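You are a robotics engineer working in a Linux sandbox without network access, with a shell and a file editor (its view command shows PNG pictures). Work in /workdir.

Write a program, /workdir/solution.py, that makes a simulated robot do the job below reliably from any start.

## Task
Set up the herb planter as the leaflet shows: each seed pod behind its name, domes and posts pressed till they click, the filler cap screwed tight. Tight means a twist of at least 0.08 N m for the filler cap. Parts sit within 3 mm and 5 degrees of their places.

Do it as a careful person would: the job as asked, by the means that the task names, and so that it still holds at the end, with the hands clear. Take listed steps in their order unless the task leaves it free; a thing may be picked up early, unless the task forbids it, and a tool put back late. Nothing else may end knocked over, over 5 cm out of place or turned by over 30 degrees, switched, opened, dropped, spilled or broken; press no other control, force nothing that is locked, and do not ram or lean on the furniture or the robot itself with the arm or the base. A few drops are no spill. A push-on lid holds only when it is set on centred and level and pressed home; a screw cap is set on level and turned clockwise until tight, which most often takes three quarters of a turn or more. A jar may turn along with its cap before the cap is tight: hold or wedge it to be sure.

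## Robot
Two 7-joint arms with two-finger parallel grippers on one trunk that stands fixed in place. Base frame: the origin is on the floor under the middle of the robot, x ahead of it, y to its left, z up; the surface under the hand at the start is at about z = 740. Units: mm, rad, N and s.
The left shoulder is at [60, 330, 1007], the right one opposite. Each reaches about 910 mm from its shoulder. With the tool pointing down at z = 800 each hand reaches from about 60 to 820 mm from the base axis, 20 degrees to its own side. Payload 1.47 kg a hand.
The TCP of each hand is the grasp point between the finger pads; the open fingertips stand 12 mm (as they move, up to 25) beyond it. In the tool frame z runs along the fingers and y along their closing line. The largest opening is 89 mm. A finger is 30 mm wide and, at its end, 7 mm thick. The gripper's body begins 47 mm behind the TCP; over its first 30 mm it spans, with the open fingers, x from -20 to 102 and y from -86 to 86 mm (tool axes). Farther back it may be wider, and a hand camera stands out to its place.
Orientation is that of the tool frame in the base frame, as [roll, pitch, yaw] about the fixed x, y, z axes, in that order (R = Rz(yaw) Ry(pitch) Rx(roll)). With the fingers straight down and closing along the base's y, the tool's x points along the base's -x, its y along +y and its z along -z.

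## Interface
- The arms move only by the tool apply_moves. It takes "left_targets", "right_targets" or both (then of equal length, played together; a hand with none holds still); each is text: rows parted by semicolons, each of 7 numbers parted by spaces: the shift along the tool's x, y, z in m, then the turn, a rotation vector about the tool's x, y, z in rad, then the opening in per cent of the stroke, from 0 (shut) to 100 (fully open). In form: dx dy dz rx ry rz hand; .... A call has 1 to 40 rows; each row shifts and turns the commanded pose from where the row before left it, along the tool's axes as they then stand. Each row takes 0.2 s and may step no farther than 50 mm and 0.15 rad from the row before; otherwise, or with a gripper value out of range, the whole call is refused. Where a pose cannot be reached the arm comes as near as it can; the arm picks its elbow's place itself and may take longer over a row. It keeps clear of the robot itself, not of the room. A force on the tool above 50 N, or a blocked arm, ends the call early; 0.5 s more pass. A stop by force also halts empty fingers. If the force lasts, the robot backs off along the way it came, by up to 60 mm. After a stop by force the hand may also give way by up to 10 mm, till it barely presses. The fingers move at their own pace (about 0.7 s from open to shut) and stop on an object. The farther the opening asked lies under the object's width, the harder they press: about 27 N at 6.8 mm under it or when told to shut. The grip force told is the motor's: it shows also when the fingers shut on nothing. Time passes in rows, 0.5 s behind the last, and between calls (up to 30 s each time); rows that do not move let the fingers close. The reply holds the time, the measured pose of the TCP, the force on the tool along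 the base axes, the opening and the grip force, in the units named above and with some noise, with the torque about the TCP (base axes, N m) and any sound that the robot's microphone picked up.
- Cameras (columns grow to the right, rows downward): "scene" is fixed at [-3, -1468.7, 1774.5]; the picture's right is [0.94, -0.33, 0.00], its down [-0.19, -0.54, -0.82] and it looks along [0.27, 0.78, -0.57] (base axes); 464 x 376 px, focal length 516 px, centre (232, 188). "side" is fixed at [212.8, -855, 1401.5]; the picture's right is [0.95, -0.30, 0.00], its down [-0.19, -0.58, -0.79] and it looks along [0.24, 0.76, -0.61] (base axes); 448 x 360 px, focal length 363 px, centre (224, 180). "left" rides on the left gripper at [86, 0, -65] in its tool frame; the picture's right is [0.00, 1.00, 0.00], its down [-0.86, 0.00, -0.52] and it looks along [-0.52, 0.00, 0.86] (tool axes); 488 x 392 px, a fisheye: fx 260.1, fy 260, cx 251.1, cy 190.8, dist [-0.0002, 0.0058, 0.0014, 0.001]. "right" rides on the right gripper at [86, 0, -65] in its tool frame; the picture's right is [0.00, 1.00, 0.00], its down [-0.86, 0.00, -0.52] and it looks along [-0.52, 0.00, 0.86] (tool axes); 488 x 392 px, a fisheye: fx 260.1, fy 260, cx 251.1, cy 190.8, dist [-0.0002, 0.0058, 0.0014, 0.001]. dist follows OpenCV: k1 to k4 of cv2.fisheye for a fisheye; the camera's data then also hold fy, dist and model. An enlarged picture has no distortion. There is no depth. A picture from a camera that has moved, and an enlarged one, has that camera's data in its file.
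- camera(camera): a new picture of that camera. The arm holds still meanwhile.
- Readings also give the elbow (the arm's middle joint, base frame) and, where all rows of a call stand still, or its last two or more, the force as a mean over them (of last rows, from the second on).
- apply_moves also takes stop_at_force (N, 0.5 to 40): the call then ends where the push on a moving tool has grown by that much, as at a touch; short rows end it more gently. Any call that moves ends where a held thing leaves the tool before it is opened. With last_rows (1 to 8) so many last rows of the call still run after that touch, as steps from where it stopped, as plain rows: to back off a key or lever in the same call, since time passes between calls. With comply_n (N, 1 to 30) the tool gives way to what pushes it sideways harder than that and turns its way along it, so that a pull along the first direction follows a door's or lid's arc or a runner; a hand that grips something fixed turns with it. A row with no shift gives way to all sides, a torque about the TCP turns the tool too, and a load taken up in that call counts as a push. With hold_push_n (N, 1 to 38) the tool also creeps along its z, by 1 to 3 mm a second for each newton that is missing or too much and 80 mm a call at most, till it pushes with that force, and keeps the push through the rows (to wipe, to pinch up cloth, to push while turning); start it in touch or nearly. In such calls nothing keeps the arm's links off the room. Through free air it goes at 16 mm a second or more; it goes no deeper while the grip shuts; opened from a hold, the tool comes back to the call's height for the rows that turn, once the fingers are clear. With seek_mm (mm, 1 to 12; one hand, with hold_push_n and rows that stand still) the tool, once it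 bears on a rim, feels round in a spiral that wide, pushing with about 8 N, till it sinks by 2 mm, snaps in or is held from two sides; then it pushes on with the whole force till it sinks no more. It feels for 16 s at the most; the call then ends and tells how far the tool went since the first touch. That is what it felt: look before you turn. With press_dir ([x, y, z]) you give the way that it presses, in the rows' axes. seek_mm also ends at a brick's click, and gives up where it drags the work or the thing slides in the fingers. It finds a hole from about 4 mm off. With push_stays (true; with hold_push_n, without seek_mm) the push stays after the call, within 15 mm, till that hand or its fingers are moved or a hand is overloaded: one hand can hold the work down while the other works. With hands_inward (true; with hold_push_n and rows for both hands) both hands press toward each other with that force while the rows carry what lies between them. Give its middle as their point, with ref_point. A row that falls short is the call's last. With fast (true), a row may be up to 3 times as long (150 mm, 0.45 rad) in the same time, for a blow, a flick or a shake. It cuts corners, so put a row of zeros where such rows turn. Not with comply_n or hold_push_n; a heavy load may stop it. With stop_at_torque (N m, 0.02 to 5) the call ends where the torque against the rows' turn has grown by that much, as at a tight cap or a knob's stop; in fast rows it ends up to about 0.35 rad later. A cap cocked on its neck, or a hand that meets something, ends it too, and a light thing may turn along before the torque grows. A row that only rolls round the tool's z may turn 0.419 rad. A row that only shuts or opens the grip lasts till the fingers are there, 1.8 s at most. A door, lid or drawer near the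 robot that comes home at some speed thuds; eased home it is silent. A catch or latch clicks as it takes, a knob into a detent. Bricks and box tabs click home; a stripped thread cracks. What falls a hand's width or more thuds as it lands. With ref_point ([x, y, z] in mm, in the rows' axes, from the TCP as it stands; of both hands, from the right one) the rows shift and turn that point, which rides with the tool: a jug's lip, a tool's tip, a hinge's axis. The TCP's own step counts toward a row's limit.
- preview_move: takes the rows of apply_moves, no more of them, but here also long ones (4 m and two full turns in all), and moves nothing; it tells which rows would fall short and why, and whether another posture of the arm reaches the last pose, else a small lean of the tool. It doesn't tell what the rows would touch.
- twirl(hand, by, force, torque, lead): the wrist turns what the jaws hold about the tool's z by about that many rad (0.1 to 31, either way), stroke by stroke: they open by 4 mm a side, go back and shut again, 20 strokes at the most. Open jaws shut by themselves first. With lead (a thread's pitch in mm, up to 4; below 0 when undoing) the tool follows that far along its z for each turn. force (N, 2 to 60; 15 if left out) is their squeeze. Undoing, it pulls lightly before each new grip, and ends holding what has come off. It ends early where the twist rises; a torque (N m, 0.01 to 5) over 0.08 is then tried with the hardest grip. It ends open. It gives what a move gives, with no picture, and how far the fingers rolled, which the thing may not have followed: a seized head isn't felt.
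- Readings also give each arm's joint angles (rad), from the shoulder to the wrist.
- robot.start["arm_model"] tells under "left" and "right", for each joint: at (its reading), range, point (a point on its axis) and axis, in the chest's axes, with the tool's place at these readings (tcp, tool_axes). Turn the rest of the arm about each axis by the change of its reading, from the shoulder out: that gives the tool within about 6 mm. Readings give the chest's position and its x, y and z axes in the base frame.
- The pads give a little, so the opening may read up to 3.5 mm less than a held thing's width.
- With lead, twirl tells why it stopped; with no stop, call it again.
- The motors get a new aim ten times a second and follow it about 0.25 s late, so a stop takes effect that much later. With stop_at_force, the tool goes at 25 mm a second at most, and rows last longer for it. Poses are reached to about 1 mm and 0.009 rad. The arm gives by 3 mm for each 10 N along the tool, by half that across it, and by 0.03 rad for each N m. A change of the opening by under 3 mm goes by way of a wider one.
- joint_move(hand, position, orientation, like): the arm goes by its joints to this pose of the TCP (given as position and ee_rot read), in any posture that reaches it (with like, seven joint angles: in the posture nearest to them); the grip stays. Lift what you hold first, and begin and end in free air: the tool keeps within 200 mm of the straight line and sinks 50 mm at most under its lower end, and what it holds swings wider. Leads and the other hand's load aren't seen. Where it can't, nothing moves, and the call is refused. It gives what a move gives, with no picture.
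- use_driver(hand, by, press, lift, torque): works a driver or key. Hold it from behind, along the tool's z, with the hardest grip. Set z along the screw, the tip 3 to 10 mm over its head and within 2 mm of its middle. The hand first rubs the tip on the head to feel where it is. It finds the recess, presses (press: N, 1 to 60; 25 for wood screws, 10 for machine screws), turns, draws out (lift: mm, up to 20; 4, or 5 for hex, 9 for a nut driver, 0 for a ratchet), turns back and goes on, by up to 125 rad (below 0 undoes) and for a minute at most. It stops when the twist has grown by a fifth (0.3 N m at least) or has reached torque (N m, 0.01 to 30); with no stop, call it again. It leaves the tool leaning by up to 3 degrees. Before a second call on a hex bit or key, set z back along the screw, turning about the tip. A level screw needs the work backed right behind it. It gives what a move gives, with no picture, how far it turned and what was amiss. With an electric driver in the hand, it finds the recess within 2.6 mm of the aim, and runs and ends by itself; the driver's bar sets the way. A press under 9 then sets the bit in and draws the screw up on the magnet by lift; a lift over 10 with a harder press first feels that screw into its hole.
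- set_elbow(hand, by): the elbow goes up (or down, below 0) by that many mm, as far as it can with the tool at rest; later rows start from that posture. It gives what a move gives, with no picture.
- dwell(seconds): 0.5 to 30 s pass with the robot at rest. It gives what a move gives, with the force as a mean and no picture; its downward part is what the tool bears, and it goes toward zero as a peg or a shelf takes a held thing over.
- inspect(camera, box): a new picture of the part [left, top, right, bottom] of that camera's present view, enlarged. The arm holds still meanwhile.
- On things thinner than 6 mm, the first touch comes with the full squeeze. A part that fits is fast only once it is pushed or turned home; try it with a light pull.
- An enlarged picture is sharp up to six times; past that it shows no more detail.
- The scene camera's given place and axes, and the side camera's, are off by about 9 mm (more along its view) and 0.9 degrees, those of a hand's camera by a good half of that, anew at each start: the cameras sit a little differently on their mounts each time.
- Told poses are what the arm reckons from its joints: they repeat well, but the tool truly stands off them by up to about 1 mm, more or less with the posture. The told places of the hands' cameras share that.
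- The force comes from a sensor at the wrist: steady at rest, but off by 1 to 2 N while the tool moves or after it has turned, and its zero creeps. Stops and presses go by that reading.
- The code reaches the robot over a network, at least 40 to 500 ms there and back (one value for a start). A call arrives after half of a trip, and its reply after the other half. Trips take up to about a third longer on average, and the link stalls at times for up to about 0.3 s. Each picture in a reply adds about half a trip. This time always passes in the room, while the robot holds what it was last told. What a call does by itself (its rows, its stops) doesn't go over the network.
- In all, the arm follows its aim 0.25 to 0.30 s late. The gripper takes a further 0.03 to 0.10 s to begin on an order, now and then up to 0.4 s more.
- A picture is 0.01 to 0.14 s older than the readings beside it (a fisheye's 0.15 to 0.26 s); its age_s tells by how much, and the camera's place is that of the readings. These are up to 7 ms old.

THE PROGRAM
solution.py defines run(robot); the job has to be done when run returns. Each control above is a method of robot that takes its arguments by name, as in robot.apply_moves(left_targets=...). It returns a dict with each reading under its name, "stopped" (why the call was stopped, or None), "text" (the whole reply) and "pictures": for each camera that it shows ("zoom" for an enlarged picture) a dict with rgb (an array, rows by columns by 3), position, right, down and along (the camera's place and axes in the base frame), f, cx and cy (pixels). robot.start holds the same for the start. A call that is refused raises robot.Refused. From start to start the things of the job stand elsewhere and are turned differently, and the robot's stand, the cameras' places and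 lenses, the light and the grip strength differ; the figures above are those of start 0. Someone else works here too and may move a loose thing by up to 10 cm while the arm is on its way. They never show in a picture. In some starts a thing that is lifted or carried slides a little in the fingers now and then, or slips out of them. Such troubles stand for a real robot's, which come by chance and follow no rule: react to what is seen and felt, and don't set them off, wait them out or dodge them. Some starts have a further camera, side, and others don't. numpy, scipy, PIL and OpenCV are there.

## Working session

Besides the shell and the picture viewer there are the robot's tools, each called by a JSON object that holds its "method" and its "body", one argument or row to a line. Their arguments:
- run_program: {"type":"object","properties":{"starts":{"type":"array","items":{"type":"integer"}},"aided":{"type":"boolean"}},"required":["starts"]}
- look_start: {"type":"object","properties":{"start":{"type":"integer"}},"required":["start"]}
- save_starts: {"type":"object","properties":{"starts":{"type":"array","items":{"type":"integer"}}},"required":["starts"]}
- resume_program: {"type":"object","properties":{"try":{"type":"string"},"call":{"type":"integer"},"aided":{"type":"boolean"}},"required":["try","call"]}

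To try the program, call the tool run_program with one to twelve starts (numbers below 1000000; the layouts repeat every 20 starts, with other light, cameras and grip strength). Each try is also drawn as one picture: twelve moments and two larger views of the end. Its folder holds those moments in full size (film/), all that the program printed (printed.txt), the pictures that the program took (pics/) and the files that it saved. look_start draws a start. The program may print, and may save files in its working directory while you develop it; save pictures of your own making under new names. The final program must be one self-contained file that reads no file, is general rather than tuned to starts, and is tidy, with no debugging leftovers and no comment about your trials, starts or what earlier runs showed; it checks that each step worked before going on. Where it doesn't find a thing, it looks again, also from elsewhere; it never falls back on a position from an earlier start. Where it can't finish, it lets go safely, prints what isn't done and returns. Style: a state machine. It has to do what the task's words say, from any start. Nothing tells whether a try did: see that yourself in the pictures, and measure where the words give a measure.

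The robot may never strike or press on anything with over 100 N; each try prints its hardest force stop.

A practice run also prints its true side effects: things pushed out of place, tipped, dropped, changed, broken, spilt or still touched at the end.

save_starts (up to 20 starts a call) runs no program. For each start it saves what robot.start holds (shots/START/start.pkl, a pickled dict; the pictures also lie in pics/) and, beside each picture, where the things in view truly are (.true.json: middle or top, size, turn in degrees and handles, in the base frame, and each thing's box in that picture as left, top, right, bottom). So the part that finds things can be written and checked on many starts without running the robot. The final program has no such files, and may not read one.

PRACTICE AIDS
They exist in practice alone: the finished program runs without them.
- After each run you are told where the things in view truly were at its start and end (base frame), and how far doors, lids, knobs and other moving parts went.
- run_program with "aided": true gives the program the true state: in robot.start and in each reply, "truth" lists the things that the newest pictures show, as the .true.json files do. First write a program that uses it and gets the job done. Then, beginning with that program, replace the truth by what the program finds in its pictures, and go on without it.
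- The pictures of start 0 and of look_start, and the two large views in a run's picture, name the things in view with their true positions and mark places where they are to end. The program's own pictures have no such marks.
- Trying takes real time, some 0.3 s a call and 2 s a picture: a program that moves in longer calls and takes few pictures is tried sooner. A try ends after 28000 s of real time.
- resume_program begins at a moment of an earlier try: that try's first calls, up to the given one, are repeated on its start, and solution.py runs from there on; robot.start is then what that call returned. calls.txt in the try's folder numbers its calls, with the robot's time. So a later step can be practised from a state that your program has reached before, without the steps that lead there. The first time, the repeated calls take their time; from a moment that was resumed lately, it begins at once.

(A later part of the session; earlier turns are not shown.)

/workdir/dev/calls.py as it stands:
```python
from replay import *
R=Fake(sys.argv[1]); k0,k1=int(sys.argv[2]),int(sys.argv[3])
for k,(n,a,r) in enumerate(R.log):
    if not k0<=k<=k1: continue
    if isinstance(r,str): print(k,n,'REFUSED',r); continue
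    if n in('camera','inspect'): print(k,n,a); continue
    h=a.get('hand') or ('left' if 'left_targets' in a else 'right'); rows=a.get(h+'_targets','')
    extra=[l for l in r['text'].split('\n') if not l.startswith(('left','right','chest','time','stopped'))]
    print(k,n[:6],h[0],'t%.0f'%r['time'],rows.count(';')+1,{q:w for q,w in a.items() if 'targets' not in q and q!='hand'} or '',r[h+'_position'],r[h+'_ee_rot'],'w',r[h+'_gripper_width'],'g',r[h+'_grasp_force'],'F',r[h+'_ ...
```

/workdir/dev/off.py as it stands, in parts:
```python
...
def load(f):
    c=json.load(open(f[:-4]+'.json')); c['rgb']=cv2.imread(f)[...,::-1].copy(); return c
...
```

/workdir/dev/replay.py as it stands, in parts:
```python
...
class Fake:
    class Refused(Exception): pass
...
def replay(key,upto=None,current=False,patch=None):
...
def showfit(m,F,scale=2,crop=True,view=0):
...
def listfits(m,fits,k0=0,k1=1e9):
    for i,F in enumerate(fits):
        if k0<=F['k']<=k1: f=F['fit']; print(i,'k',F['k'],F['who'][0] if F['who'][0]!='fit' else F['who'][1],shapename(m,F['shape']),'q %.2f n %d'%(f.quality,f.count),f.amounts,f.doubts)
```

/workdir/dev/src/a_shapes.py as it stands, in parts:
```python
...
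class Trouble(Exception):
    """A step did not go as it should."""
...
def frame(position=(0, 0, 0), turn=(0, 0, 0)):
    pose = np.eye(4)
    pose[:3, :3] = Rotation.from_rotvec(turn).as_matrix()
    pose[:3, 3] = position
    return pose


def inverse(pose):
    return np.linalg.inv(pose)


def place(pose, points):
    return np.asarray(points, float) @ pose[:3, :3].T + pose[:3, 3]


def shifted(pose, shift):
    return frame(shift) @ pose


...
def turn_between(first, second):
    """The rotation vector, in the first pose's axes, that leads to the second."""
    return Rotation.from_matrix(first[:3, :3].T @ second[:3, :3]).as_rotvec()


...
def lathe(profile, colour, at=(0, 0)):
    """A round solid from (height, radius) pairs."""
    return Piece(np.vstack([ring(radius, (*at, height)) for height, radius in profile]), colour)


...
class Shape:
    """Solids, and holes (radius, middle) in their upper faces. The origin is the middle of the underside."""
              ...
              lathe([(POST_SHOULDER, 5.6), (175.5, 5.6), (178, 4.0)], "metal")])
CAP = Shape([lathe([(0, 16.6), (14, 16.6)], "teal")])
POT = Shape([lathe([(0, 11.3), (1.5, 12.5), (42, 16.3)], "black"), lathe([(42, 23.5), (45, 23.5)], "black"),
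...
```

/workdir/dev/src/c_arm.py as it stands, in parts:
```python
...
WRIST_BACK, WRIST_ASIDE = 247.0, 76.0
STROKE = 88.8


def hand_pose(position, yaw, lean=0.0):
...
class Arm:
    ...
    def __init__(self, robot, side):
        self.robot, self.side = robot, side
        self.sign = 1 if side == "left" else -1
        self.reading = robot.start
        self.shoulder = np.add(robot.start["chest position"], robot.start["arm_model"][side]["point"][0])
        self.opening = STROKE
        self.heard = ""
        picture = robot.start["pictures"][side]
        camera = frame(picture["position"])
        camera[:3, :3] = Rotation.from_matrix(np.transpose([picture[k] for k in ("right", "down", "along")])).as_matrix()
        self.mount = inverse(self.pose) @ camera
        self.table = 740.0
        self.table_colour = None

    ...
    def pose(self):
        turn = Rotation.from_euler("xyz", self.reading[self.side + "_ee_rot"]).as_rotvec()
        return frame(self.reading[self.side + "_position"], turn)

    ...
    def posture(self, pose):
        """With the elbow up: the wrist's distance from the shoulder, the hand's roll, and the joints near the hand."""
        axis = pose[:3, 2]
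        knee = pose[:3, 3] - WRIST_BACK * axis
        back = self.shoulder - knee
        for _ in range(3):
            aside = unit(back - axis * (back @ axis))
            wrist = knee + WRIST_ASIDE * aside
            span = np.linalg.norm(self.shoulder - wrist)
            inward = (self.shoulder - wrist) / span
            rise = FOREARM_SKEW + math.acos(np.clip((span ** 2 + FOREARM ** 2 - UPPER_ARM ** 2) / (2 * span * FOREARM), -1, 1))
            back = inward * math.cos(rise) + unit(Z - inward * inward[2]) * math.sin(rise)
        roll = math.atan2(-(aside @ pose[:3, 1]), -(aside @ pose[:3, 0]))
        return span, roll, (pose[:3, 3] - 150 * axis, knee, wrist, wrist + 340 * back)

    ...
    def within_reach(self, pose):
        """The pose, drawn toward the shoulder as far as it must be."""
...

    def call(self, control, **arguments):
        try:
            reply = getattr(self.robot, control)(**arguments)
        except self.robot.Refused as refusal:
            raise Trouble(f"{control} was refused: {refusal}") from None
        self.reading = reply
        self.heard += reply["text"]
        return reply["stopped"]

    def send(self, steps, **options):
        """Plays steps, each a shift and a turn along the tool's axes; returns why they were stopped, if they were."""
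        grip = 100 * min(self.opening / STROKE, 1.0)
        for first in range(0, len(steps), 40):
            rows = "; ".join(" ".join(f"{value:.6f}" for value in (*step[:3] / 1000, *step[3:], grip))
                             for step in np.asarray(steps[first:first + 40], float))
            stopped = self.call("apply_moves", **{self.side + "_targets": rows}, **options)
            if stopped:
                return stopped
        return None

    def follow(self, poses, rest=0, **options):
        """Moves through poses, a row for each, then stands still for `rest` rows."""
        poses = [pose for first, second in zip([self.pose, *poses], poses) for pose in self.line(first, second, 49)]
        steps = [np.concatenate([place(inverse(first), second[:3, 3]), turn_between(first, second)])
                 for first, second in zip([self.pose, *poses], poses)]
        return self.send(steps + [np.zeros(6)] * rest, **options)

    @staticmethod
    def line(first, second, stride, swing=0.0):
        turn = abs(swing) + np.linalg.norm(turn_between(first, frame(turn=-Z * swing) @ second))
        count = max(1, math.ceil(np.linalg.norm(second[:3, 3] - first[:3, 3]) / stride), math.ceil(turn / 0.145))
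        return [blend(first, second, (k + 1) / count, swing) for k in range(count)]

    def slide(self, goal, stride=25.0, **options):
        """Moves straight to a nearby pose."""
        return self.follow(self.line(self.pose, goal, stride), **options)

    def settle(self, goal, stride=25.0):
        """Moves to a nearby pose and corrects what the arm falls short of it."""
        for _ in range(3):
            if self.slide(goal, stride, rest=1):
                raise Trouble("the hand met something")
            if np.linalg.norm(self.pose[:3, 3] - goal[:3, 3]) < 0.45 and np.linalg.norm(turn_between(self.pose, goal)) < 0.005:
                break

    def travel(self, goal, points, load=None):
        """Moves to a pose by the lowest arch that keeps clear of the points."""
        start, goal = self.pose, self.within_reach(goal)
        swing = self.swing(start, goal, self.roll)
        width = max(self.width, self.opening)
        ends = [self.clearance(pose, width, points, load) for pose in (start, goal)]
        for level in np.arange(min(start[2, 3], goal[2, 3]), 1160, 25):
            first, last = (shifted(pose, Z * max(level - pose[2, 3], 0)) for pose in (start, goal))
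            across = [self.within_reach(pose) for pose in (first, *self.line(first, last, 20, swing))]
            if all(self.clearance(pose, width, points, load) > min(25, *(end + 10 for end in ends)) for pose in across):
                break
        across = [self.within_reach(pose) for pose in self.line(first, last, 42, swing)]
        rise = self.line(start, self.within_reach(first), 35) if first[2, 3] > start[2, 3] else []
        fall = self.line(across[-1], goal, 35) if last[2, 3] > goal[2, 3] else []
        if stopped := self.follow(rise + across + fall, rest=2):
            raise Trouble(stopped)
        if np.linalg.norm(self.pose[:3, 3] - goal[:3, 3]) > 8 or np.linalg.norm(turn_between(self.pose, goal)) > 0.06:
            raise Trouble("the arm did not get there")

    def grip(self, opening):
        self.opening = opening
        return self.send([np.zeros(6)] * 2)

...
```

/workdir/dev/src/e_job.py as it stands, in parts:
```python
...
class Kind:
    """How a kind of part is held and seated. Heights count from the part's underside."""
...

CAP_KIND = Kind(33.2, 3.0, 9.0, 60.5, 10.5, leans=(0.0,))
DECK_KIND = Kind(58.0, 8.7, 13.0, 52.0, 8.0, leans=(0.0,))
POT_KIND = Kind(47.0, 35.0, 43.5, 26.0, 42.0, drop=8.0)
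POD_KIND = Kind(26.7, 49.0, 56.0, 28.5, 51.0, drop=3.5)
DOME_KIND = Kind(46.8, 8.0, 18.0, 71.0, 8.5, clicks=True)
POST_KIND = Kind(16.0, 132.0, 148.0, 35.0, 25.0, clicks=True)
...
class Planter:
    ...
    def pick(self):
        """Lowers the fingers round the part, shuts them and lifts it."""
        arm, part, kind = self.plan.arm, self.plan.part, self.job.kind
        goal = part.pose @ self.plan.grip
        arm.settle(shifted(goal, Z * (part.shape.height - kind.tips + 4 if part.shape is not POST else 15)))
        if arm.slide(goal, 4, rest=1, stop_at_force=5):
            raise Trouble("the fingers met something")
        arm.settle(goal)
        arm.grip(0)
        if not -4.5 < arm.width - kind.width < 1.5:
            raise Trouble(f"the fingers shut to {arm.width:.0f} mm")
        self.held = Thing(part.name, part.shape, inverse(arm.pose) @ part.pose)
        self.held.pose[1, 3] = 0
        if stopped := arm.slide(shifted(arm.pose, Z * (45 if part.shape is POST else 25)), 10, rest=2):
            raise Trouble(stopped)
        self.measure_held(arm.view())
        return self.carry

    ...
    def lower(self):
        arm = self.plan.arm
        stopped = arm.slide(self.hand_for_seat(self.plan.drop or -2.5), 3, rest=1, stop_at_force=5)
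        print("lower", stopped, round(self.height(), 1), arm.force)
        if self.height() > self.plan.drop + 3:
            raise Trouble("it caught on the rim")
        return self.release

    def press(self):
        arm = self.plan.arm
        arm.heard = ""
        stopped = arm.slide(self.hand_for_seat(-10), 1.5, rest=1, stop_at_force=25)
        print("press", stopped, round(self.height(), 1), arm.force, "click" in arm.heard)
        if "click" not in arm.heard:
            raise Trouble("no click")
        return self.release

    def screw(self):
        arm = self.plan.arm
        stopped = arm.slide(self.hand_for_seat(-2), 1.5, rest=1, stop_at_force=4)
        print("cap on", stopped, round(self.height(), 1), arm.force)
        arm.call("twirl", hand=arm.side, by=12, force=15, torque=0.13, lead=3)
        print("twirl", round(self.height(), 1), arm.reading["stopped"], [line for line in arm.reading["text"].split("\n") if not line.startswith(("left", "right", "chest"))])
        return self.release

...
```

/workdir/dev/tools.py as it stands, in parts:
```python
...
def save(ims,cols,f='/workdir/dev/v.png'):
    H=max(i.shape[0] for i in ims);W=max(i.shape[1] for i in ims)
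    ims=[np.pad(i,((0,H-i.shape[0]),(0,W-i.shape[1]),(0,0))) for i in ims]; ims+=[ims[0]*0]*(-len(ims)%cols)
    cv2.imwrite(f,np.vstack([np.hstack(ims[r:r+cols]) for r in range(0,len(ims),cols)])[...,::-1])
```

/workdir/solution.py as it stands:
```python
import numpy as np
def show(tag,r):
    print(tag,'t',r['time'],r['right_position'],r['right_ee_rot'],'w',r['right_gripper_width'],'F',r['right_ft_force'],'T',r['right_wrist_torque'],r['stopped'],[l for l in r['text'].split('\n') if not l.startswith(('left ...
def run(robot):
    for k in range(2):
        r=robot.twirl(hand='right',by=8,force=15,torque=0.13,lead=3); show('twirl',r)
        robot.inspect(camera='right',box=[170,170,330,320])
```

View /workdir/dev/v2.png

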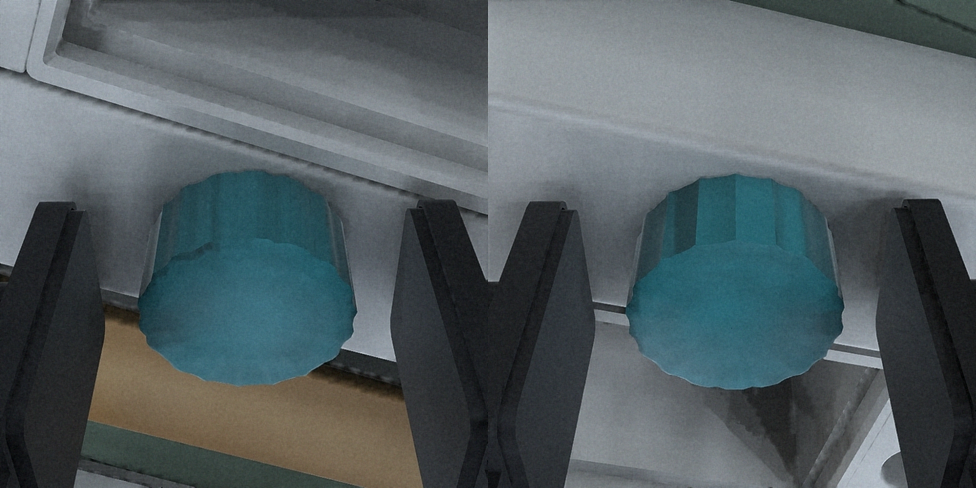

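```bash
cd /workdir/dev; python - <<'EOF'
p='src/a_shapes.py'; s=open(p).read()
s=s.replace('CAP = Shape([lathe([(0, 16.6), (14, 16.6)], "teal")])','CAP = Shape([lathe([(0, 16.8), (15, 16.8)], "teal")])')
open(p,'w').write(s)
p='src/c_arm.py'; s=open(p).read()
s=s.replace('''STROKE = 88.8
''','''STROKE = 88.8
SCATTER = np.diag([0.5, 0.5, 0.5, 0.003, 0.003, 0.003]) ** 2
''')
s=s.replace('''        self.table = 740.0
''','''        self.aim, self.doubt = self.pose, SCATTER
        self.table = 740.0
''')
i=s.index('    def call('); j=s.index('    @staticmethod')
s=s[:i]+'''    def call(self, control, **arguments):
        try:
            reply = getattr(self.robot, control)(**arguments)
        except self.robot.Refused as refusal:
            raise Trouble(f"{control} was refused: {refusal}") from None
        self.reading = reply
        self.heard += reply["text"]
        return reply["stopped"]

    def track(self, aim=None):
        """Estimates the commanded pose, which rows count from and the measured one scatters about."""
        if aim is not None:
            miss = np.concatenate([self.pose[:3, 3] - aim[:3, 3], aim[:3, :3] @ turn_between(aim, self.pose)])
        if aim is None or miss @ np.linalg.solve(SCATTER, miss) > 100:
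            self.aim, self.doubt = self.pose, SCATTER
            return
        lever = np.eye(6)
        lever[:3, 3:] = np.cross(aim[:3, 3] - self.aim[:3, 3], np.eye(3))
        doubt = lever @ self.doubt @ lever.T + 0.01 * SCATTER
        gain = doubt @ np.linalg.inv(doubt + SCATTER)
        change = gain @ miss
        self.aim = frame(aim[:3, 3] + change[:3], change[3:]) @ frame(-aim[:3, 3]) @ aim
        self.doubt = doubt - gain @ doubt

    def follow(self, poses, rest=0, **options):
        """Moves through poses, then stands still for `rest` rows; returns why it was stopped, if it was."""
        poses = [pose for first, second in zip([self.aim, *poses], poses) for pose in self.line(first, second, 49)]
        poses += [poses[-1] if poses else self.aim] * rest
        grip = 100 * min(self.opening / STROKE, 1.0)
        for batch in (poses[first:first + 40] for first in range(0, len(poses), 40)):
            rows = [(*place(inverse(first), second[:3, 3]) / 1000, *turn_between(first, second), grip)
                    for first, second in zip([self.aim, *batch], batch)]
            text = "; ".join(" ".join(f"{value:.6f}" for value in row) for row in rows)
            stopped = self.call("apply_moves", **{self.side + "_targets": text}, **options)
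            self.track(None if stopped else batch[-1])
            if stopped:
                return stopped
        return None

'''+s[j:]
s=s.replace('return self.follow(self.line(self.pose, goal, stride), **options)','return self.follow(self.line(self.aim, goal, stride), **options)')
s=s.replace('''        for _ in range(3):
            if self.slide(goal, stride, rest=1):
                raise Trouble("the hand met something")
            if np.linalg.norm(self.pose[:3, 3] - goal[:3, 3]) < 0.45 and np.linalg.norm(turn_between(self.pose, goal)) < 0.005:
                break
''','''        for _ in range(3):
            if self.slide(goal, stride, rest=1):
                raise Trouble("the hand met something")
            if np.linalg.norm(self.aim[:3, 3] - goal[:3, 3]) < 0.45:
                break
''')
s=s.replace('start, goal = self.pose, self.within_reach(goal)','start, goal = self.aim, self.within_reach(goal)')
s=s.replace("return self.send([np.zeros(6)] * 2)","return self.follow([], rest=2)")
open(p,'w').write(s)
p='src/e_job.py'; s=open(p).read()
s=s.replace('Kind(33.2, 3.0, 9.0, 60.5, 10.5,','Kind(33.6, 3.5, 10.0, 61.5, 9.5,')
s=s.replace('Kind(58.0, 8.7, 13.0, 52.0, 8.0,','Kind(58.0, 7.5, 12.5, 54.0, 6.0,')
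s=s.replace('Kind(47.0, 35.0, 43.5, 26.0, 42.0, drop=8.0)','Kind(47.0, 35.0, 43.5, 28.0, 42.0, drop=9.0)')
s=s.replace('Kind(26.7, 49.0, 56.0, 28.5, 51.0, drop=3.5)','Kind(26.7, 49.0, 56.0, 30.5, 51.0, drop=4.0)')
s=s.replace('Kind(46.8, 8.0, 18.0, 71.0,','Kind(46.8, 8.0, 18.0, 73.0,')
s=s.replace('''        arm.settle(goal)
        arm.grip(0)''','''        arm.grip(0)''')
s=s.replace("shifted(arm.pose, Z *","shifted(arm.aim, Z *")
s=s.replace('''        arm.call("twirl", hand=arm.side, by=12, force=15, torque=0.13, lead=3)
''','''        arm.call("twirl", hand=arm.side, by=20, force=15, torque=0.13, lead=2.5)
        arm.track()
''')
s=s.replace('''print("lower", stopped,''','''print("lower", bool(stopped),''').replace('''print("press", stopped,''','''print("press", bool(stopped),''').replace('''print("cap on", stopped,''','''print("cap on", bool(stopped),''')
s=s.replace('''arm.force, "click" in arm.heard)''','''arm.force, [line for line in arm.heard.split("\\n") if not line.startswith(("left", "right", "chest", "stopped", "time"))])''')
open(p,'w').write(s)
EOF
python - <<'EOF'
import numpy as np
d=np.array([1.,2,3]);t=np.array([.3,-.1,.2]);print(np.cross(d,np.eye(3))@t,np.cross(t,d))
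EOF
cat > hook.py <<'EOF'


class _Rec:
    def __init__(self, robot, resume):
        import pickle
        self._r = robot; self.Refused = robot.Refused
        self.old = pickle.load(open('/workdir/runs/%s/log.pkl' % resume[0], 'rb'))[:resume[1] + 1] if resume else [('start', {}, robot.start)]
        self.start = self.old[0][2]; self.log = [self.old[0]]
    def __getattr__(self, name):
        def f(**k):
            if len(self.log) < len(self.old):
                n, a, r = self.old[len(self.log)]
                assert n == name, ('replay mismatch', len(self.log), n, name)
                self.log.append((n, a, r))
                if len(self.log) == len(self.old): print('--- live')
                if isinstance(r, str): raise self.Refused(r)
                return r
            try:
                r = getattr(self._r, name)(**k)
            except self.Refused as e:
                self.log.append((name, k, str(e))); raise
            self.log.append((name, k, r))
            return r
        return f

_run = run
def run(robot):
    import pickle, time
    rec = _Rec(robot, RESUME); t = time.time()
    try:
        _run(rec)
    finally:
        print('real time', round(time.time() - t), 'cpu', round(time.process_time()), 'calls', len(rec.log))
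        pickle.dump(rec.log, open('log.pkl', 'wb'))
EOF
cat > mk.sh <<'EOF'
cd /workdir/dev; cat src/*.py hook.py > ../solution.py
if [ -n "$1" ]; then echo "RESUME = ('$1', $2)" >> ../solution.py; else echo "RESUME = None" >> ../solution.py; fi
python -m py_compile ../solution.py
EOF
sh mk.sh; python calls.py 009_start0 75 130 | grep -E 'g 2' | cut -c1-130 | head -8
```

```text
[-0.7 -0.7  0.7] [-0.7 -0.7  0.7]
83 apply_ l t209 2  [466.6, 229.0, 796.8] [3.141, 0.0, -0.787] w 46.6 g 27.0 F [0.2, -0.2, -0.2] Tz 0.01  
84 apply_ l t210 5  [467.0, 228.9, 821.9] [3.141, 0.0, -0.785] w 46.6 g 26.6 F [0.4, -0.2, -0.3] Tz 0.0  
86 apply_ l t214 10  [434.5, 80.1, 893.1] [3.141, 0.0, -1.161] w 46.6 g 27.2 F [0.5, -0.3, -0.2] Tz 0.0  
88 apply_ l t216 4  [435.0, 80.2, 866.9] [3.14, 0.002, -1.17] w 46.6 g 27.6 F [0.3, -0.2, 0.1] Tz 0.01  
89 apply_ l t217 2  [435.1, 80.2, 868.2] [3.14, 0.0, -1.161] w 46.6 g 25.9 F [0.4, -0.3, 0.0] Tz 0.0  
90 apply_ l t219 2  [435.1, 80.6, 866.9] [3.142, -0.012, -1.161] w 46.6 g 26.5 F [0.4, -0.2, 0.1] Tz 0.0  
91 apply_ l t222 14 {'stop_at_force': 5} [435.4, 80.3, 832.5] [3.14, 0.002, -1.161] w 46.6 g 26.9 F [-0.4, 0.3, -0.2] Tz 0.01 stop
102 apply_ l t239 2  [390.9, 206.9, 797.1] [3.14, 0.002, -0.786] w 45.9 g 26.9 F [-0.7, 0.4, 2.7] Tz 0.02  
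```

{"method": "run_program", "body": {
  "starts": [0]
}}

```text
start 0: the program ran to its end; ended at 477 s after 213 calls; force stops 0; side effects: herbs dome1 is still touched; picture: runs/011_start0/film.png
truly, at the start (base frame, mm): planter tank middle [476.0, -35.0, 775.0], turned -81.0 degrees; planting deck middle [340.0, -79.0, 748.0], turned -89.0 degrees; net pot middle [347.0, 351.0, 767.0], turned -176.0 degrees; basil seed pod middle [646.0, -313.0, 772.0], turned -74.0 degrees; net pot middle [473.0, 366.0, 767.0], turned -14.0 degrees; sage seed pod middle [559.0, -279.0, 772.0], turned -101.0 degrees; net pot middle [392.0, 207.0, 767.0], turned 179.0 degrees; thyme seed pod middle [580.0, -422.0, 772.0], turned -99.0 degrees; net pot middle [739.0, 267.0, 767.0], turned 35.0 degrees; mint seed pod middle [518.0, -364.0, 772.0], turned -112.0 degrees; net pot middle [468.0, 228.0, 767.0], turned -25.0 degrees; chives seed pod middle [538.0, -468.0, 772.0], turned -92.0 degrees; lamp bar middle [616.0, -44.0, 750.0], turned -84.0 degrees; grow dome middle [341.0, -300.0, 755.0], turned -100.0 degrees; grow dome middle [337.0, -383.0, 755.0], turned -96.0 degrees; grow dome middle [482.0, -527.0, 755.0], turned -74.0 degrees
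truly, at the end (base frame, mm): planter tank middle [474.0, -36.0, 775.0], turned -82.0 degrees; planting deck middle [454.0, -38.0, 802.0], turned -82.0 degrees; net pot middle [462.0, -97.0, 795.0], turned 133.0 degrees; basil seed pod middle [437.0, 81.0, 802.0], turned -18.0 degrees; net pot middle [454.0, -37.0, 795.0], turned -68.0 degrees; sage seed pod middle [446.0, 22.0, 802.0], turned -64.0 degrees; net pot middle [445.0, 22.0, 795.0], turned 154.0 degrees; thyme seed pod middle [455.0, -37.0, 802.0], turned -46.0 degrees; net pot middle [472.0, -156.0, 795.0], turned 0.0 degrees; mint seed pod middle [463.0, -96.0, 803.0], turned -77.0 degrees; net pot middle [437.0, 82.0, 795.0], turned -46.0 degrees; chives seed pod middle [471.0, -155.0, 803.0], turned -50.0 degrees; lamp bar middle [616.0, -44.0, 750.0], turned -84.0 degrees; grow dome middle [341.0, -300.0, 755.0], turned -100.0 degrees; grow dome middle [437.0, 82.0, 828.0], turned -27.0 degrees; grow dome middle [482.0, -527.0, 755.0], turned -74.0 degrees
cap on True 4.9 [-0.3 -0.5  0.2]
twirl -0.9 the twist at the wrist rose to the torque asked for ['time: 149.3', 'fingers rolled: 12.043', 'strokes: 6', 'stopped: the twist at the wrist rose to the torque asked for']
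check filler cap 1.0 [-0.6 -0.1 -1.4]
lower False -0.3 [0.1 0.5 1. ]
check deck 0.86 [ 0.7 -0.1  0.1]
lower False 9.2 [ 0.1 -0.3  0. ]
check net pot 0.71 [ 0.  -0.  -0.4]
lower False 9.0 [ 0.1  0.  -0.3]
check net pot 0.81 [-0.3 -0.1 -0.7]
lower False 8.3 [ 0.   0.  -0.1]
check net pot 0.68 [0.6 0.5 0.3]
lower False 8.5 [ 0.2 -0.1  0.3]
check net pot 0.88 [-0.3 -0.2 -1. ]
lower False 8.7 [0.2 0.  0. ]
check net pot 0.77 [-0.   0.2 -0.5]
lower False 4.8 [ 0.  -0.2 -0.2]
check basil pod 1.0 [-0.  -0.1  2.3]
lower False 4.2 [0.  0.1 0.2]
check sage pod 1.0 [0.  0.  1.1]
lower False 4.0 [0.1 0.1 0. ]
check thyme pod 1.0 [ 0.2 -0.  -0.3]
lower False 4.7 [ 0.  -0.1 -0.1]
check mint pod 1.0 [ 0.1 -0.   0.4]
lower False 4.9 [ 0.3  0.  -0.3]
check chives pod 1.0 [ 0.1 -0.1 -0.2]
press False -2.2 [-3.1 -7.  13.8] ['heard: snap']
press (dome): no click
real time 543 cpu 35 calls 214
```

```bash
cd /workdir/dev; python calls.py 011_start0 200 214 | cut -c1-200; python - <<'EOF'
p='src/c_arm.py'; s=open(p).read()
s=s.replace('''        self.heard += reply["text"]
''','''        self.heard += "".join(line for line in reply["text"].splitlines() if line.startswith("heard"))
''')
open(p,'w').write(s)
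p='src/e_job.py'; s=open(p).read()
s=s.replace('''[line for line in arm.heard.split("\\n") if not line.startswith(("left", "right", "chest", "stopped", "time"))])''','''arm.heard)''')
s=s.replace('''if "click" not in arm.heard:''','''if "click" not in arm.heard and "snap" not in arm.heard:''')
open(p,'w').write(s)
EOF
sh mk.sh 011_start0 213
```

```text
200 apply_ r t450 2  [471.6, -155.6, 848.2] [3.136, 0.014, 0.93] w 36.3 g 0.0 F [0.2, 0.0, -0.2] Tz 0.0  
201 apply_ r t452 6  [472.1, -155.3, 902.6] [3.136, 0.014, 0.93] w 36.3 g 0.0 F [0.2, 0.0, -0.3] Tz 0.0  
202 camera {'camera': 'right'}
203 apply_ r t457 9  [338.1, -381.5, 826.7] [-3.14, 0.0, 0.258] w 61.0 g 0.0 F [0.3, -0.1, -0.1] Tz -0.01  
204 camera {'camera': 'right'}
205 apply_ r t459 3  [337.0, -383.0, 798.0] [-3.14, 0.002, 0.258] w 61.0 g 0.0 F [0.2, 0.0, -0.4] Tz -0.01  
206 apply_ r t462 8 {'stop_at_force': 5} [337.2, -382.4, 770.7] [-3.14, 0.0, 0.258] w 61.0 g 0.1 F [0.0, 0.1, 0.2] Tz 0.0  
207 apply_ r t463 2  [337.1, -382.3, 770.6] [-3.14, 0.0, 0.258] w 45.9 g 27.0 F [-0.1, 0.1, 0.0] Tz 0.0  
208 apply_ r t465 5  [336.8, -383.1, 796.4] [-3.14, 0.0, 0.258] w 45.9 g 26.9 F [0.1, 0.0, -0.2] Tz 0.0  
209 camera {'camera': 'right'}
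210 apply_ r t470 18  [436.1, 82.0, 880.8] [-3.138, 0.005, 1.452] w 45.9 g 26.8 F [-0.2, 0.0, -0.5] Tz 0.0  
211 camera {'camera': 'right'}
212 apply_ r t473 4  [436.9, 82.4, 857.0] [-3.138, 0.007, 1.452] w 45.9 g 26.9 F [0.0, 0.0, -0.4] Tz 0.01  
213 apply_ r t477 16 {'stop_at_force': 25} [436.8, 82.1, 842.9] [-3.14, 0.004, 1.452] w 45.9 g 26.5 F [-3.1, -7.0, 13.8] Tz 0.02  ['heard: snap']
```

{"method": "resume_program", "body": {
  "try": "011_start0",
  "call": 213
}}

```text
start 0: the program ran to its end; ended at 706 s after 98 calls; force stops 0; side effects: herbs lamp is still touched; picture: runs/012_start0/film.png
truly, at the start (base frame, mm): planter tank middle [476.0, -35.0, 775.0], turned -81.0 degrees; planting deck middle [340.0, -79.0, 748.0], turned -89.0 degrees; net pot middle [347.0, 351.0, 767.0], turned -176.0 degrees; basil seed pod middle [646.0, -313.0, 772.0], turned -74.0 degrees; net pot middle [473.0, 366.0, 767.0], turned -14.0 degrees; sage seed pod middle [559.0, -279.0, 772.0], turned -101.0 degrees; net pot middle [392.0, 207.0, 767.0], turned 179.0 degrees; thyme seed pod middle [580.0, -422.0, 772.0], turned -99.0 degrees; net pot middle [739.0, 267.0, 767.0], turned 35.0 degrees; mint seed pod middle [518.0, -364.0, 772.0], turned -112.0 degrees; net pot middle [468.0, 228.0, 767.0], turned -25.0 degrees; chives seed pod middle [538.0, -468.0, 772.0], turned -92.0 degrees; lamp bar middle [616.0, -44.0, 750.0], turned -84.0 degrees; grow dome middle [341.0, -300.0, 755.0], turned -100.0 degrees; grow dome middle [337.0, -383.0, 755.0], turned -96.0 degrees; grow dome middle [482.0, -527.0, 755.0], turned -74.0 degrees
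truly, at the end (base frame, mm): planter tank middle [474.0, -36.0, 775.0], turned -82.0 degrees; planting deck middle [454.0, -38.0, 802.0], turned -82.0 degrees; net pot middle [464.0, -97.0, 795.0], turned 132.0 degrees; basil seed pod middle [438.0, 81.0, 802.0], turned -18.0 degrees; net pot middle [455.0, -37.0, 795.0], turned -68.0 degrees; sage seed pod middle [446.0, 23.0, 802.0], turned -64.0 degrees; net pot middle [446.0, 23.0, 795.0], turned 154.0 degrees; thyme seed pod middle [455.0, -37.0, 802.0], turned -46.0 degrees; net pot middle [472.0, -155.0, 795.0], turned 0.0 degrees; mint seed pod middle [464.0, -96.0, 802.0], turned -77.0 degrees; net pot middle [438.0, 82.0, 795.0], turned -46.0 degrees; chives seed pod middle [472.0, -155.0, 802.0], turned -50.0 degrees; lamp bar middle [452.0, -36.0, 990.0], turned -82.0 degrees; grow dome middle [455.0, -37.0, 828.0], turned -61.0 degrees; grow dome middle [438.0, 82.0, 828.0], turned -27.0 degrees; grow dome middle [446.0, 23.0, 828.0], turned -7.0 degrees
cap on True 4.9 [-0.3 -0.5  0.2]
twirl -0.9 the twist at the wrist rose to the torque asked for ['time: 149.3', 'fingers rolled: 12.043', 'strokes: 6', 'stopped: the twist at the wrist rose to the torque asked for']
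check filler cap 1.0 [-0.6 -0.1 -1.4]
lower False -0.3 [0.1 0.5 1. ]
check deck 0.86 [ 0.7 -0.1  0.1]
lower False 9.2 [ 0.1 -0.3  0. ]
check net pot 0.71 [ 0.  -0.  -0.4]
lower False 9.0 [ 0.1  0.  -0.3]
check net pot 0.81 [-0.3 -0.1 -0.7]
lower False 8.3 [ 0.   0.  -0.1]
check net pot 0.68 [0.6 0.5 0.3]
lower False 8.5 [ 0.2 -0.1  0.3]
check net pot 0.88 [-0.3 -0.2 -1. ]
lower False 8.7 [0.2 0.  0. ]
check net pot 0.77 [-0.   0.2 -0.5]
lower False 4.8 [ 0.  -0.2 -0.2]
check basil pod 1.0 [-0.  -0.1  2.3]
lower False 4.2 [0.  0.1 0.2]
check sage pod 1.0 [0.  0.  1.1]
lower False 4.0 [0.1 0.1 0. ]
check thyme pod 1.0 [ 0.2 -0.  -0.3]
lower False 4.7 [ 0.  -0.1 -0.1]
check mint pod 1.0 [ 0.1 -0.   0.4]
lower False 4.9 [ 0.3  0.  -0.3]
check chives pod 1.0 [ 0.1 -0.1 -0.2]
--- live
press False -2.2 [-3.1 -7.  13.8] heard: snap
check dome 0.68 [ 0.   0.2 -3.6]
press False -2.5 [-3.5 -5.5 17. ] heard: snap
check dome 0.72 [-0.1  0.3 -3.4]
press False -2.4 [-2.2 -3.9 15.2] heard: snap
check dome 0.71 [-0.1  0.3 -3.4]
press False -2.6 [-4.6 -4.3 16.8] heard: snap
check dome 0.79 [ 0.1  0.1 -3.5]
press False -2.5 [-5.2 -3.8 17.4] heard: snap
check dome 0.66 [-0.   0.2 -3.6]
press False -4.2 [-4.1  4.9  8.7] heard: snap
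check post 0.76 [-0.  -0.1 -2.8]
press False -3.6 [-6.6  3.6 15.5] heard: snap
check post 0.86 [-0.2 -0.1 -2.9]
align (lamp bar): the tank is not where it was
real time 427 cpu 43 calls 312
```

```bash
cd /workdir/dev; python calls.py 012_start0 268 312 | cut -c1-190; cat > r3.py <<'EOF'
from replay import *
m,R,P,fits,views=replay(sys.argv[1])
ks=list(map(int,sys.argv[2:]))
listfits(m,[F for F in fits if F['k'] in ks])
ims=[]
for F in fits:
    if F['k'] in ks: ims.append(cv2.resize(showfit(m,F,2,False),None,fx=.66,fy=.66,interpolation=cv2.INTER_AREA))
save(ims,3)
EOF
python r3.py 012_start0 $(python calls.py 012_start0 278 312 | grep camera | cut -d' ' -f1) | grep ' k '
```

```text
268 apply_ r t615 4  [471.3, -157.2, 856.5] [-3.14, 0.004, 1.187] w 46.2 g 27.4 F [0.1, 0.0, -0.1] Tz 0.01  
269 apply_ r t619 16 {'stop_at_force': 25} [471.7, -155.7, 842.2] [-3.14, 0.004, 1.189] w 46.2 g 27.1 F [-5.2, -3.8, 17.4] Tz 0.01  ['heard: snap']
270 apply_ r t620 2  [471.5, -155.6, 842.2] [-3.14, 0.004, 1.189] w 57.4 g 0.0 F [-0.1, -0.1, -0.1] Tz 0.0  
271 apply_ r t622 6  [471.1, -156.9, 890.1] [-3.14, 0.004, 1.189] w 57.4 g 0.1 F [0.0, -0.1, -0.3] Tz 0.0  
272 camera {'camera': 'right'}
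273 apply_ r t627 14  [331.1, -579.5, 1081.8] [-3.138, 0.005, 0.943] w 57.4 g 0.0 F [0.0, -0.3, -0.3] Tz -0.01  
274 apply_ l t631 14  [551.2, 199.4, 957.6] [-3.14, -0.15, -0.086] w 29.6 g 0.0 F [-0.1, 0.3, -0.2] Tz -0.02  
275 camera {'camera': 'left'}
276 apply_ l t633 3  [551.7, 199.4, 917.4] [-3.14, -0.15, -0.086] w 29.6 g 0.1 F [-0.1, 0.0, -0.3] Tz -0.02  
277 apply_ l t634 5 {'stop_at_force': 5} [551.4, 199.6, 903.4] [-3.14, -0.15, -0.086] w 29.6 g 0.0 F [-0.1, 0.4, 0.7] Tz -0.01  
278 apply_ l t636 2  [551.4, 199.6, 903.4] [-3.14, -0.15, -0.086] w 15.9 g 27.0 F [-0.1, 0.3, 0.7] Tz -0.01  
279 apply_ l t638 7  [551.4, 199.7, 948.0] [-3.14, -0.15, -0.086] w 15.9 g 26.4 F [0.0, 0.4, -0.3] Tz -0.02  
280 camera {'camera': 'left'}
281 apply_ l t643 17  [476.9, -207.3, 988.4] [-3.138, -0.156, -0.899] w 15.9 g 26.7 F [0.2, 0.3, 0.2] Tz 0.0  
282 camera {'camera': 'left'}
283 apply_ l t645 4  [476.8, -207.2, 962.8] [-3.138, -0.155, -0.908] w 15.9 g 26.9 F [0.4, -0.3, 0.0] Tz 0.0  
284 apply_ l t651 27 {'stop_at_force': 25} [476.7, -207.6, 930.1] [-3.14, -0.152, -0.908] w 15.9 g 27.0 F [-4.1, 4.9, 8.7] Tz -0.01  ['heard: snap']
285 apply_ l t653 2  [476.6, -207.5, 930.1] [-3.14, -0.152, -0.908] w 25.5 g 0.3 F [0.4, -0.1, 0.2] Tz 0.0  
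286 apply_ l t655 6  [477.1, -208.2, 979.7] [-3.14, -0.152, -0.908] w 25.5 g 0.0 F [0.1, 0.6, -0.1] Tz -0.02  
287 camera {'camera': 'left'}
288 apply_ l t660 17  [557.4, 256.1, 955.2] [-3.141, 0.003, -0.606] w 29.6 g 0.1 F [0.0, -0.3, -0.2] Tz 0.0  
289 camera {'camera': 'left'}
290 apply_ l t662 3  [557.7, 255.9, 915.4] [-3.141, 0.003, -0.606] w 29.6 g 0.1 F [0.0, -0.1, -0.1] Tz 0.0  
291 apply_ l t664 5 {'stop_at_force': 5} [558.0, 255.0, 900.2] [-3.141, 0.003, -0.606] w 29.6 g 0.1 F [-0.2, 0.1, 0.2] Tz -0.01  
292 apply_ l t666 2  [558.0, 255.0, 900.4] [3.141, 0.003, -0.615] w 15.9 g 27.3 F [-0.3, -0.1, 0.6] Tz 0.0  
293 apply_ l t668 7  [557.8, 255.0, 945.2] [3.141, 0.003, -0.615] w 15.9 g 26.6 F [0.0, 0.1, 0.0] Tz 0.0  
294 camera {'camera': 'left'}
295 apply_ l t672 12  [428.4, 131.6, 983.8] [3.142, 0.002, -1.166] w 15.9 g 27.3 F [0.1, 0.0, -0.2] Tz 0.0  
296 camera {'camera': 'left'}
297 apply_ l t674 4  [428.9, 131.4, 958.8] [3.142, 0.0, -1.175] w 15.9 g 26.7 F [0.3, -0.1, -0.1] Tz 0.01  
298 apply_ l t680 27 {'stop_at_force': 25} [428.8, 131.4, 927.3] [3.14, 0.002, -1.175] w 15.9 g 27.0 F [-6.6, 3.6, 15.5] Tz -0.02  ['heard: snap']
299 apply_ l t682 2  [428.6, 131.5, 927.3] [3.142, 0.002, -1.175] w 25.5 g 0.0 F [0.0, -0.2, -0.1] Tz -0.01  
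300 apply_ l t684 6  [428.4, 131.5, 975.1] [3.142, 0.002, -1.175] w 25.5 g 0.2 F [-0.2, -0.3, -0.3] Tz -0.01  
301 camera {'camera': 'left'}
302 apply_ l t689 15  [329.1, 580.4, 1079.9] [-3.142, -0.004, -0.937] w 25.5 g 0.0 F [-0.4, 0.2, -0.2] Tz 0.01  
303 apply_ r t694 22  [616.1, -44.9, 821.1] [-3.14, 0.0, 1.672] w 62.5 g 0.1 F [-0.2, -0.1, -0.3] Tz 0.0  
304 camera {'camera': 'right'}
305 apply_ r t696 3  [616.3, -46.5, 786.4] [-3.14, 0.0, 1.672] w 62.5 g 0.1 F [-0.2, -0.3, -0.2] Tz 0.0  
306 apply_ r t698 7 {'stop_at_force': 5} [616.4, -46.4, 765.9] [-3.14, 0.0, 1.672] w 62.5 g 0.1 F [0.0, 0.2, 0.0] Tz 0.0  
307 apply_ r t700 2  [616.5, -46.4, 766.1] [-3.138, 0.0, 1.672] w 48.1 g 26.8 F [0.2, 0.5, 0.0] Tz -0.02  
308 apply_ r t702 5  [616.6, -46.2, 791.5] [-3.14, 0.002, 1.672] w 48.1 g 26.8 F [0.1, 0.3, -2.1] Tz 0.0  
309 camera {'camera': 'right'}
310 apply_ r t706 12  [452.0, -38.7, 1005.9] [-3.136, 0.004, 1.712] w 48.1 g 27.1 F [-0.1, 0.2, -2.0] Tz -0.01  
311 camera {'camera': 'right'}
0 k 280 measure_held POST q 0.66 n 74 [-0.26 -0.04 -0.01 -0.  ] [1.12 0.23 0.79 0.01]
1 k 282 measure_held POST q 0.73 n 75 [-0.39 -0.02 -0.39  0.  ] [1.09 0.23 0.73 0.01]
2 k 282 follow_tank TANK q 0.97 n 138 [ 0.05  0.39 -0.   -0.14] [0.27 0.41 0.   0.61]
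3 k 287 check POST q 0.76 n 79 [-0.04 -0.09 -2.82] [0.45 0.54 1.26]
4 k 289 find STAND q 0.99 n 133 [-0.22 -0.05 -0.    0.18] [0.27 0.27 0.01 0.46]
5 k 294 measure_held POST q 0.81 n 83 [-0.17 -0.21 -0.04 -0.  ] [1.17 0.17 0.94 0.01]
6 k 296 measure_held POST q 0.80 n 82 [-0.32  0.   -0.39  0.  ] [1.06 0.17 0.63 0.01]
7 k 296 follow_tank TANK q 0.87 n 93 [-0.5  -0.11 -0.   -0.12] [0.61 0.48 0.   0.62]
8 k 301 check POST q 0.86 n 90 [-0.23 -0.15 -2.88] [0.31 0.61 0.91]
9 k 304 find BAR q 1.00 n 161 [ 0.37 -2.1   0.    0.17] [0.2  1.71 0.   0.36]
10 k 309 measure_held BAR q 1.00 n 136 [ 0.   -0.02 -0.54 -0.  ] [1.5  0.09 0.25 0.  ]
11 k 311 measure_held BAR q 1.00 n 135 [ 0.    0.04  0.03 -0.  ] [1.5  0.09 0.27 0.  ]
12 k 311 follow_tank TANK q 0.00 n 0 None None
```

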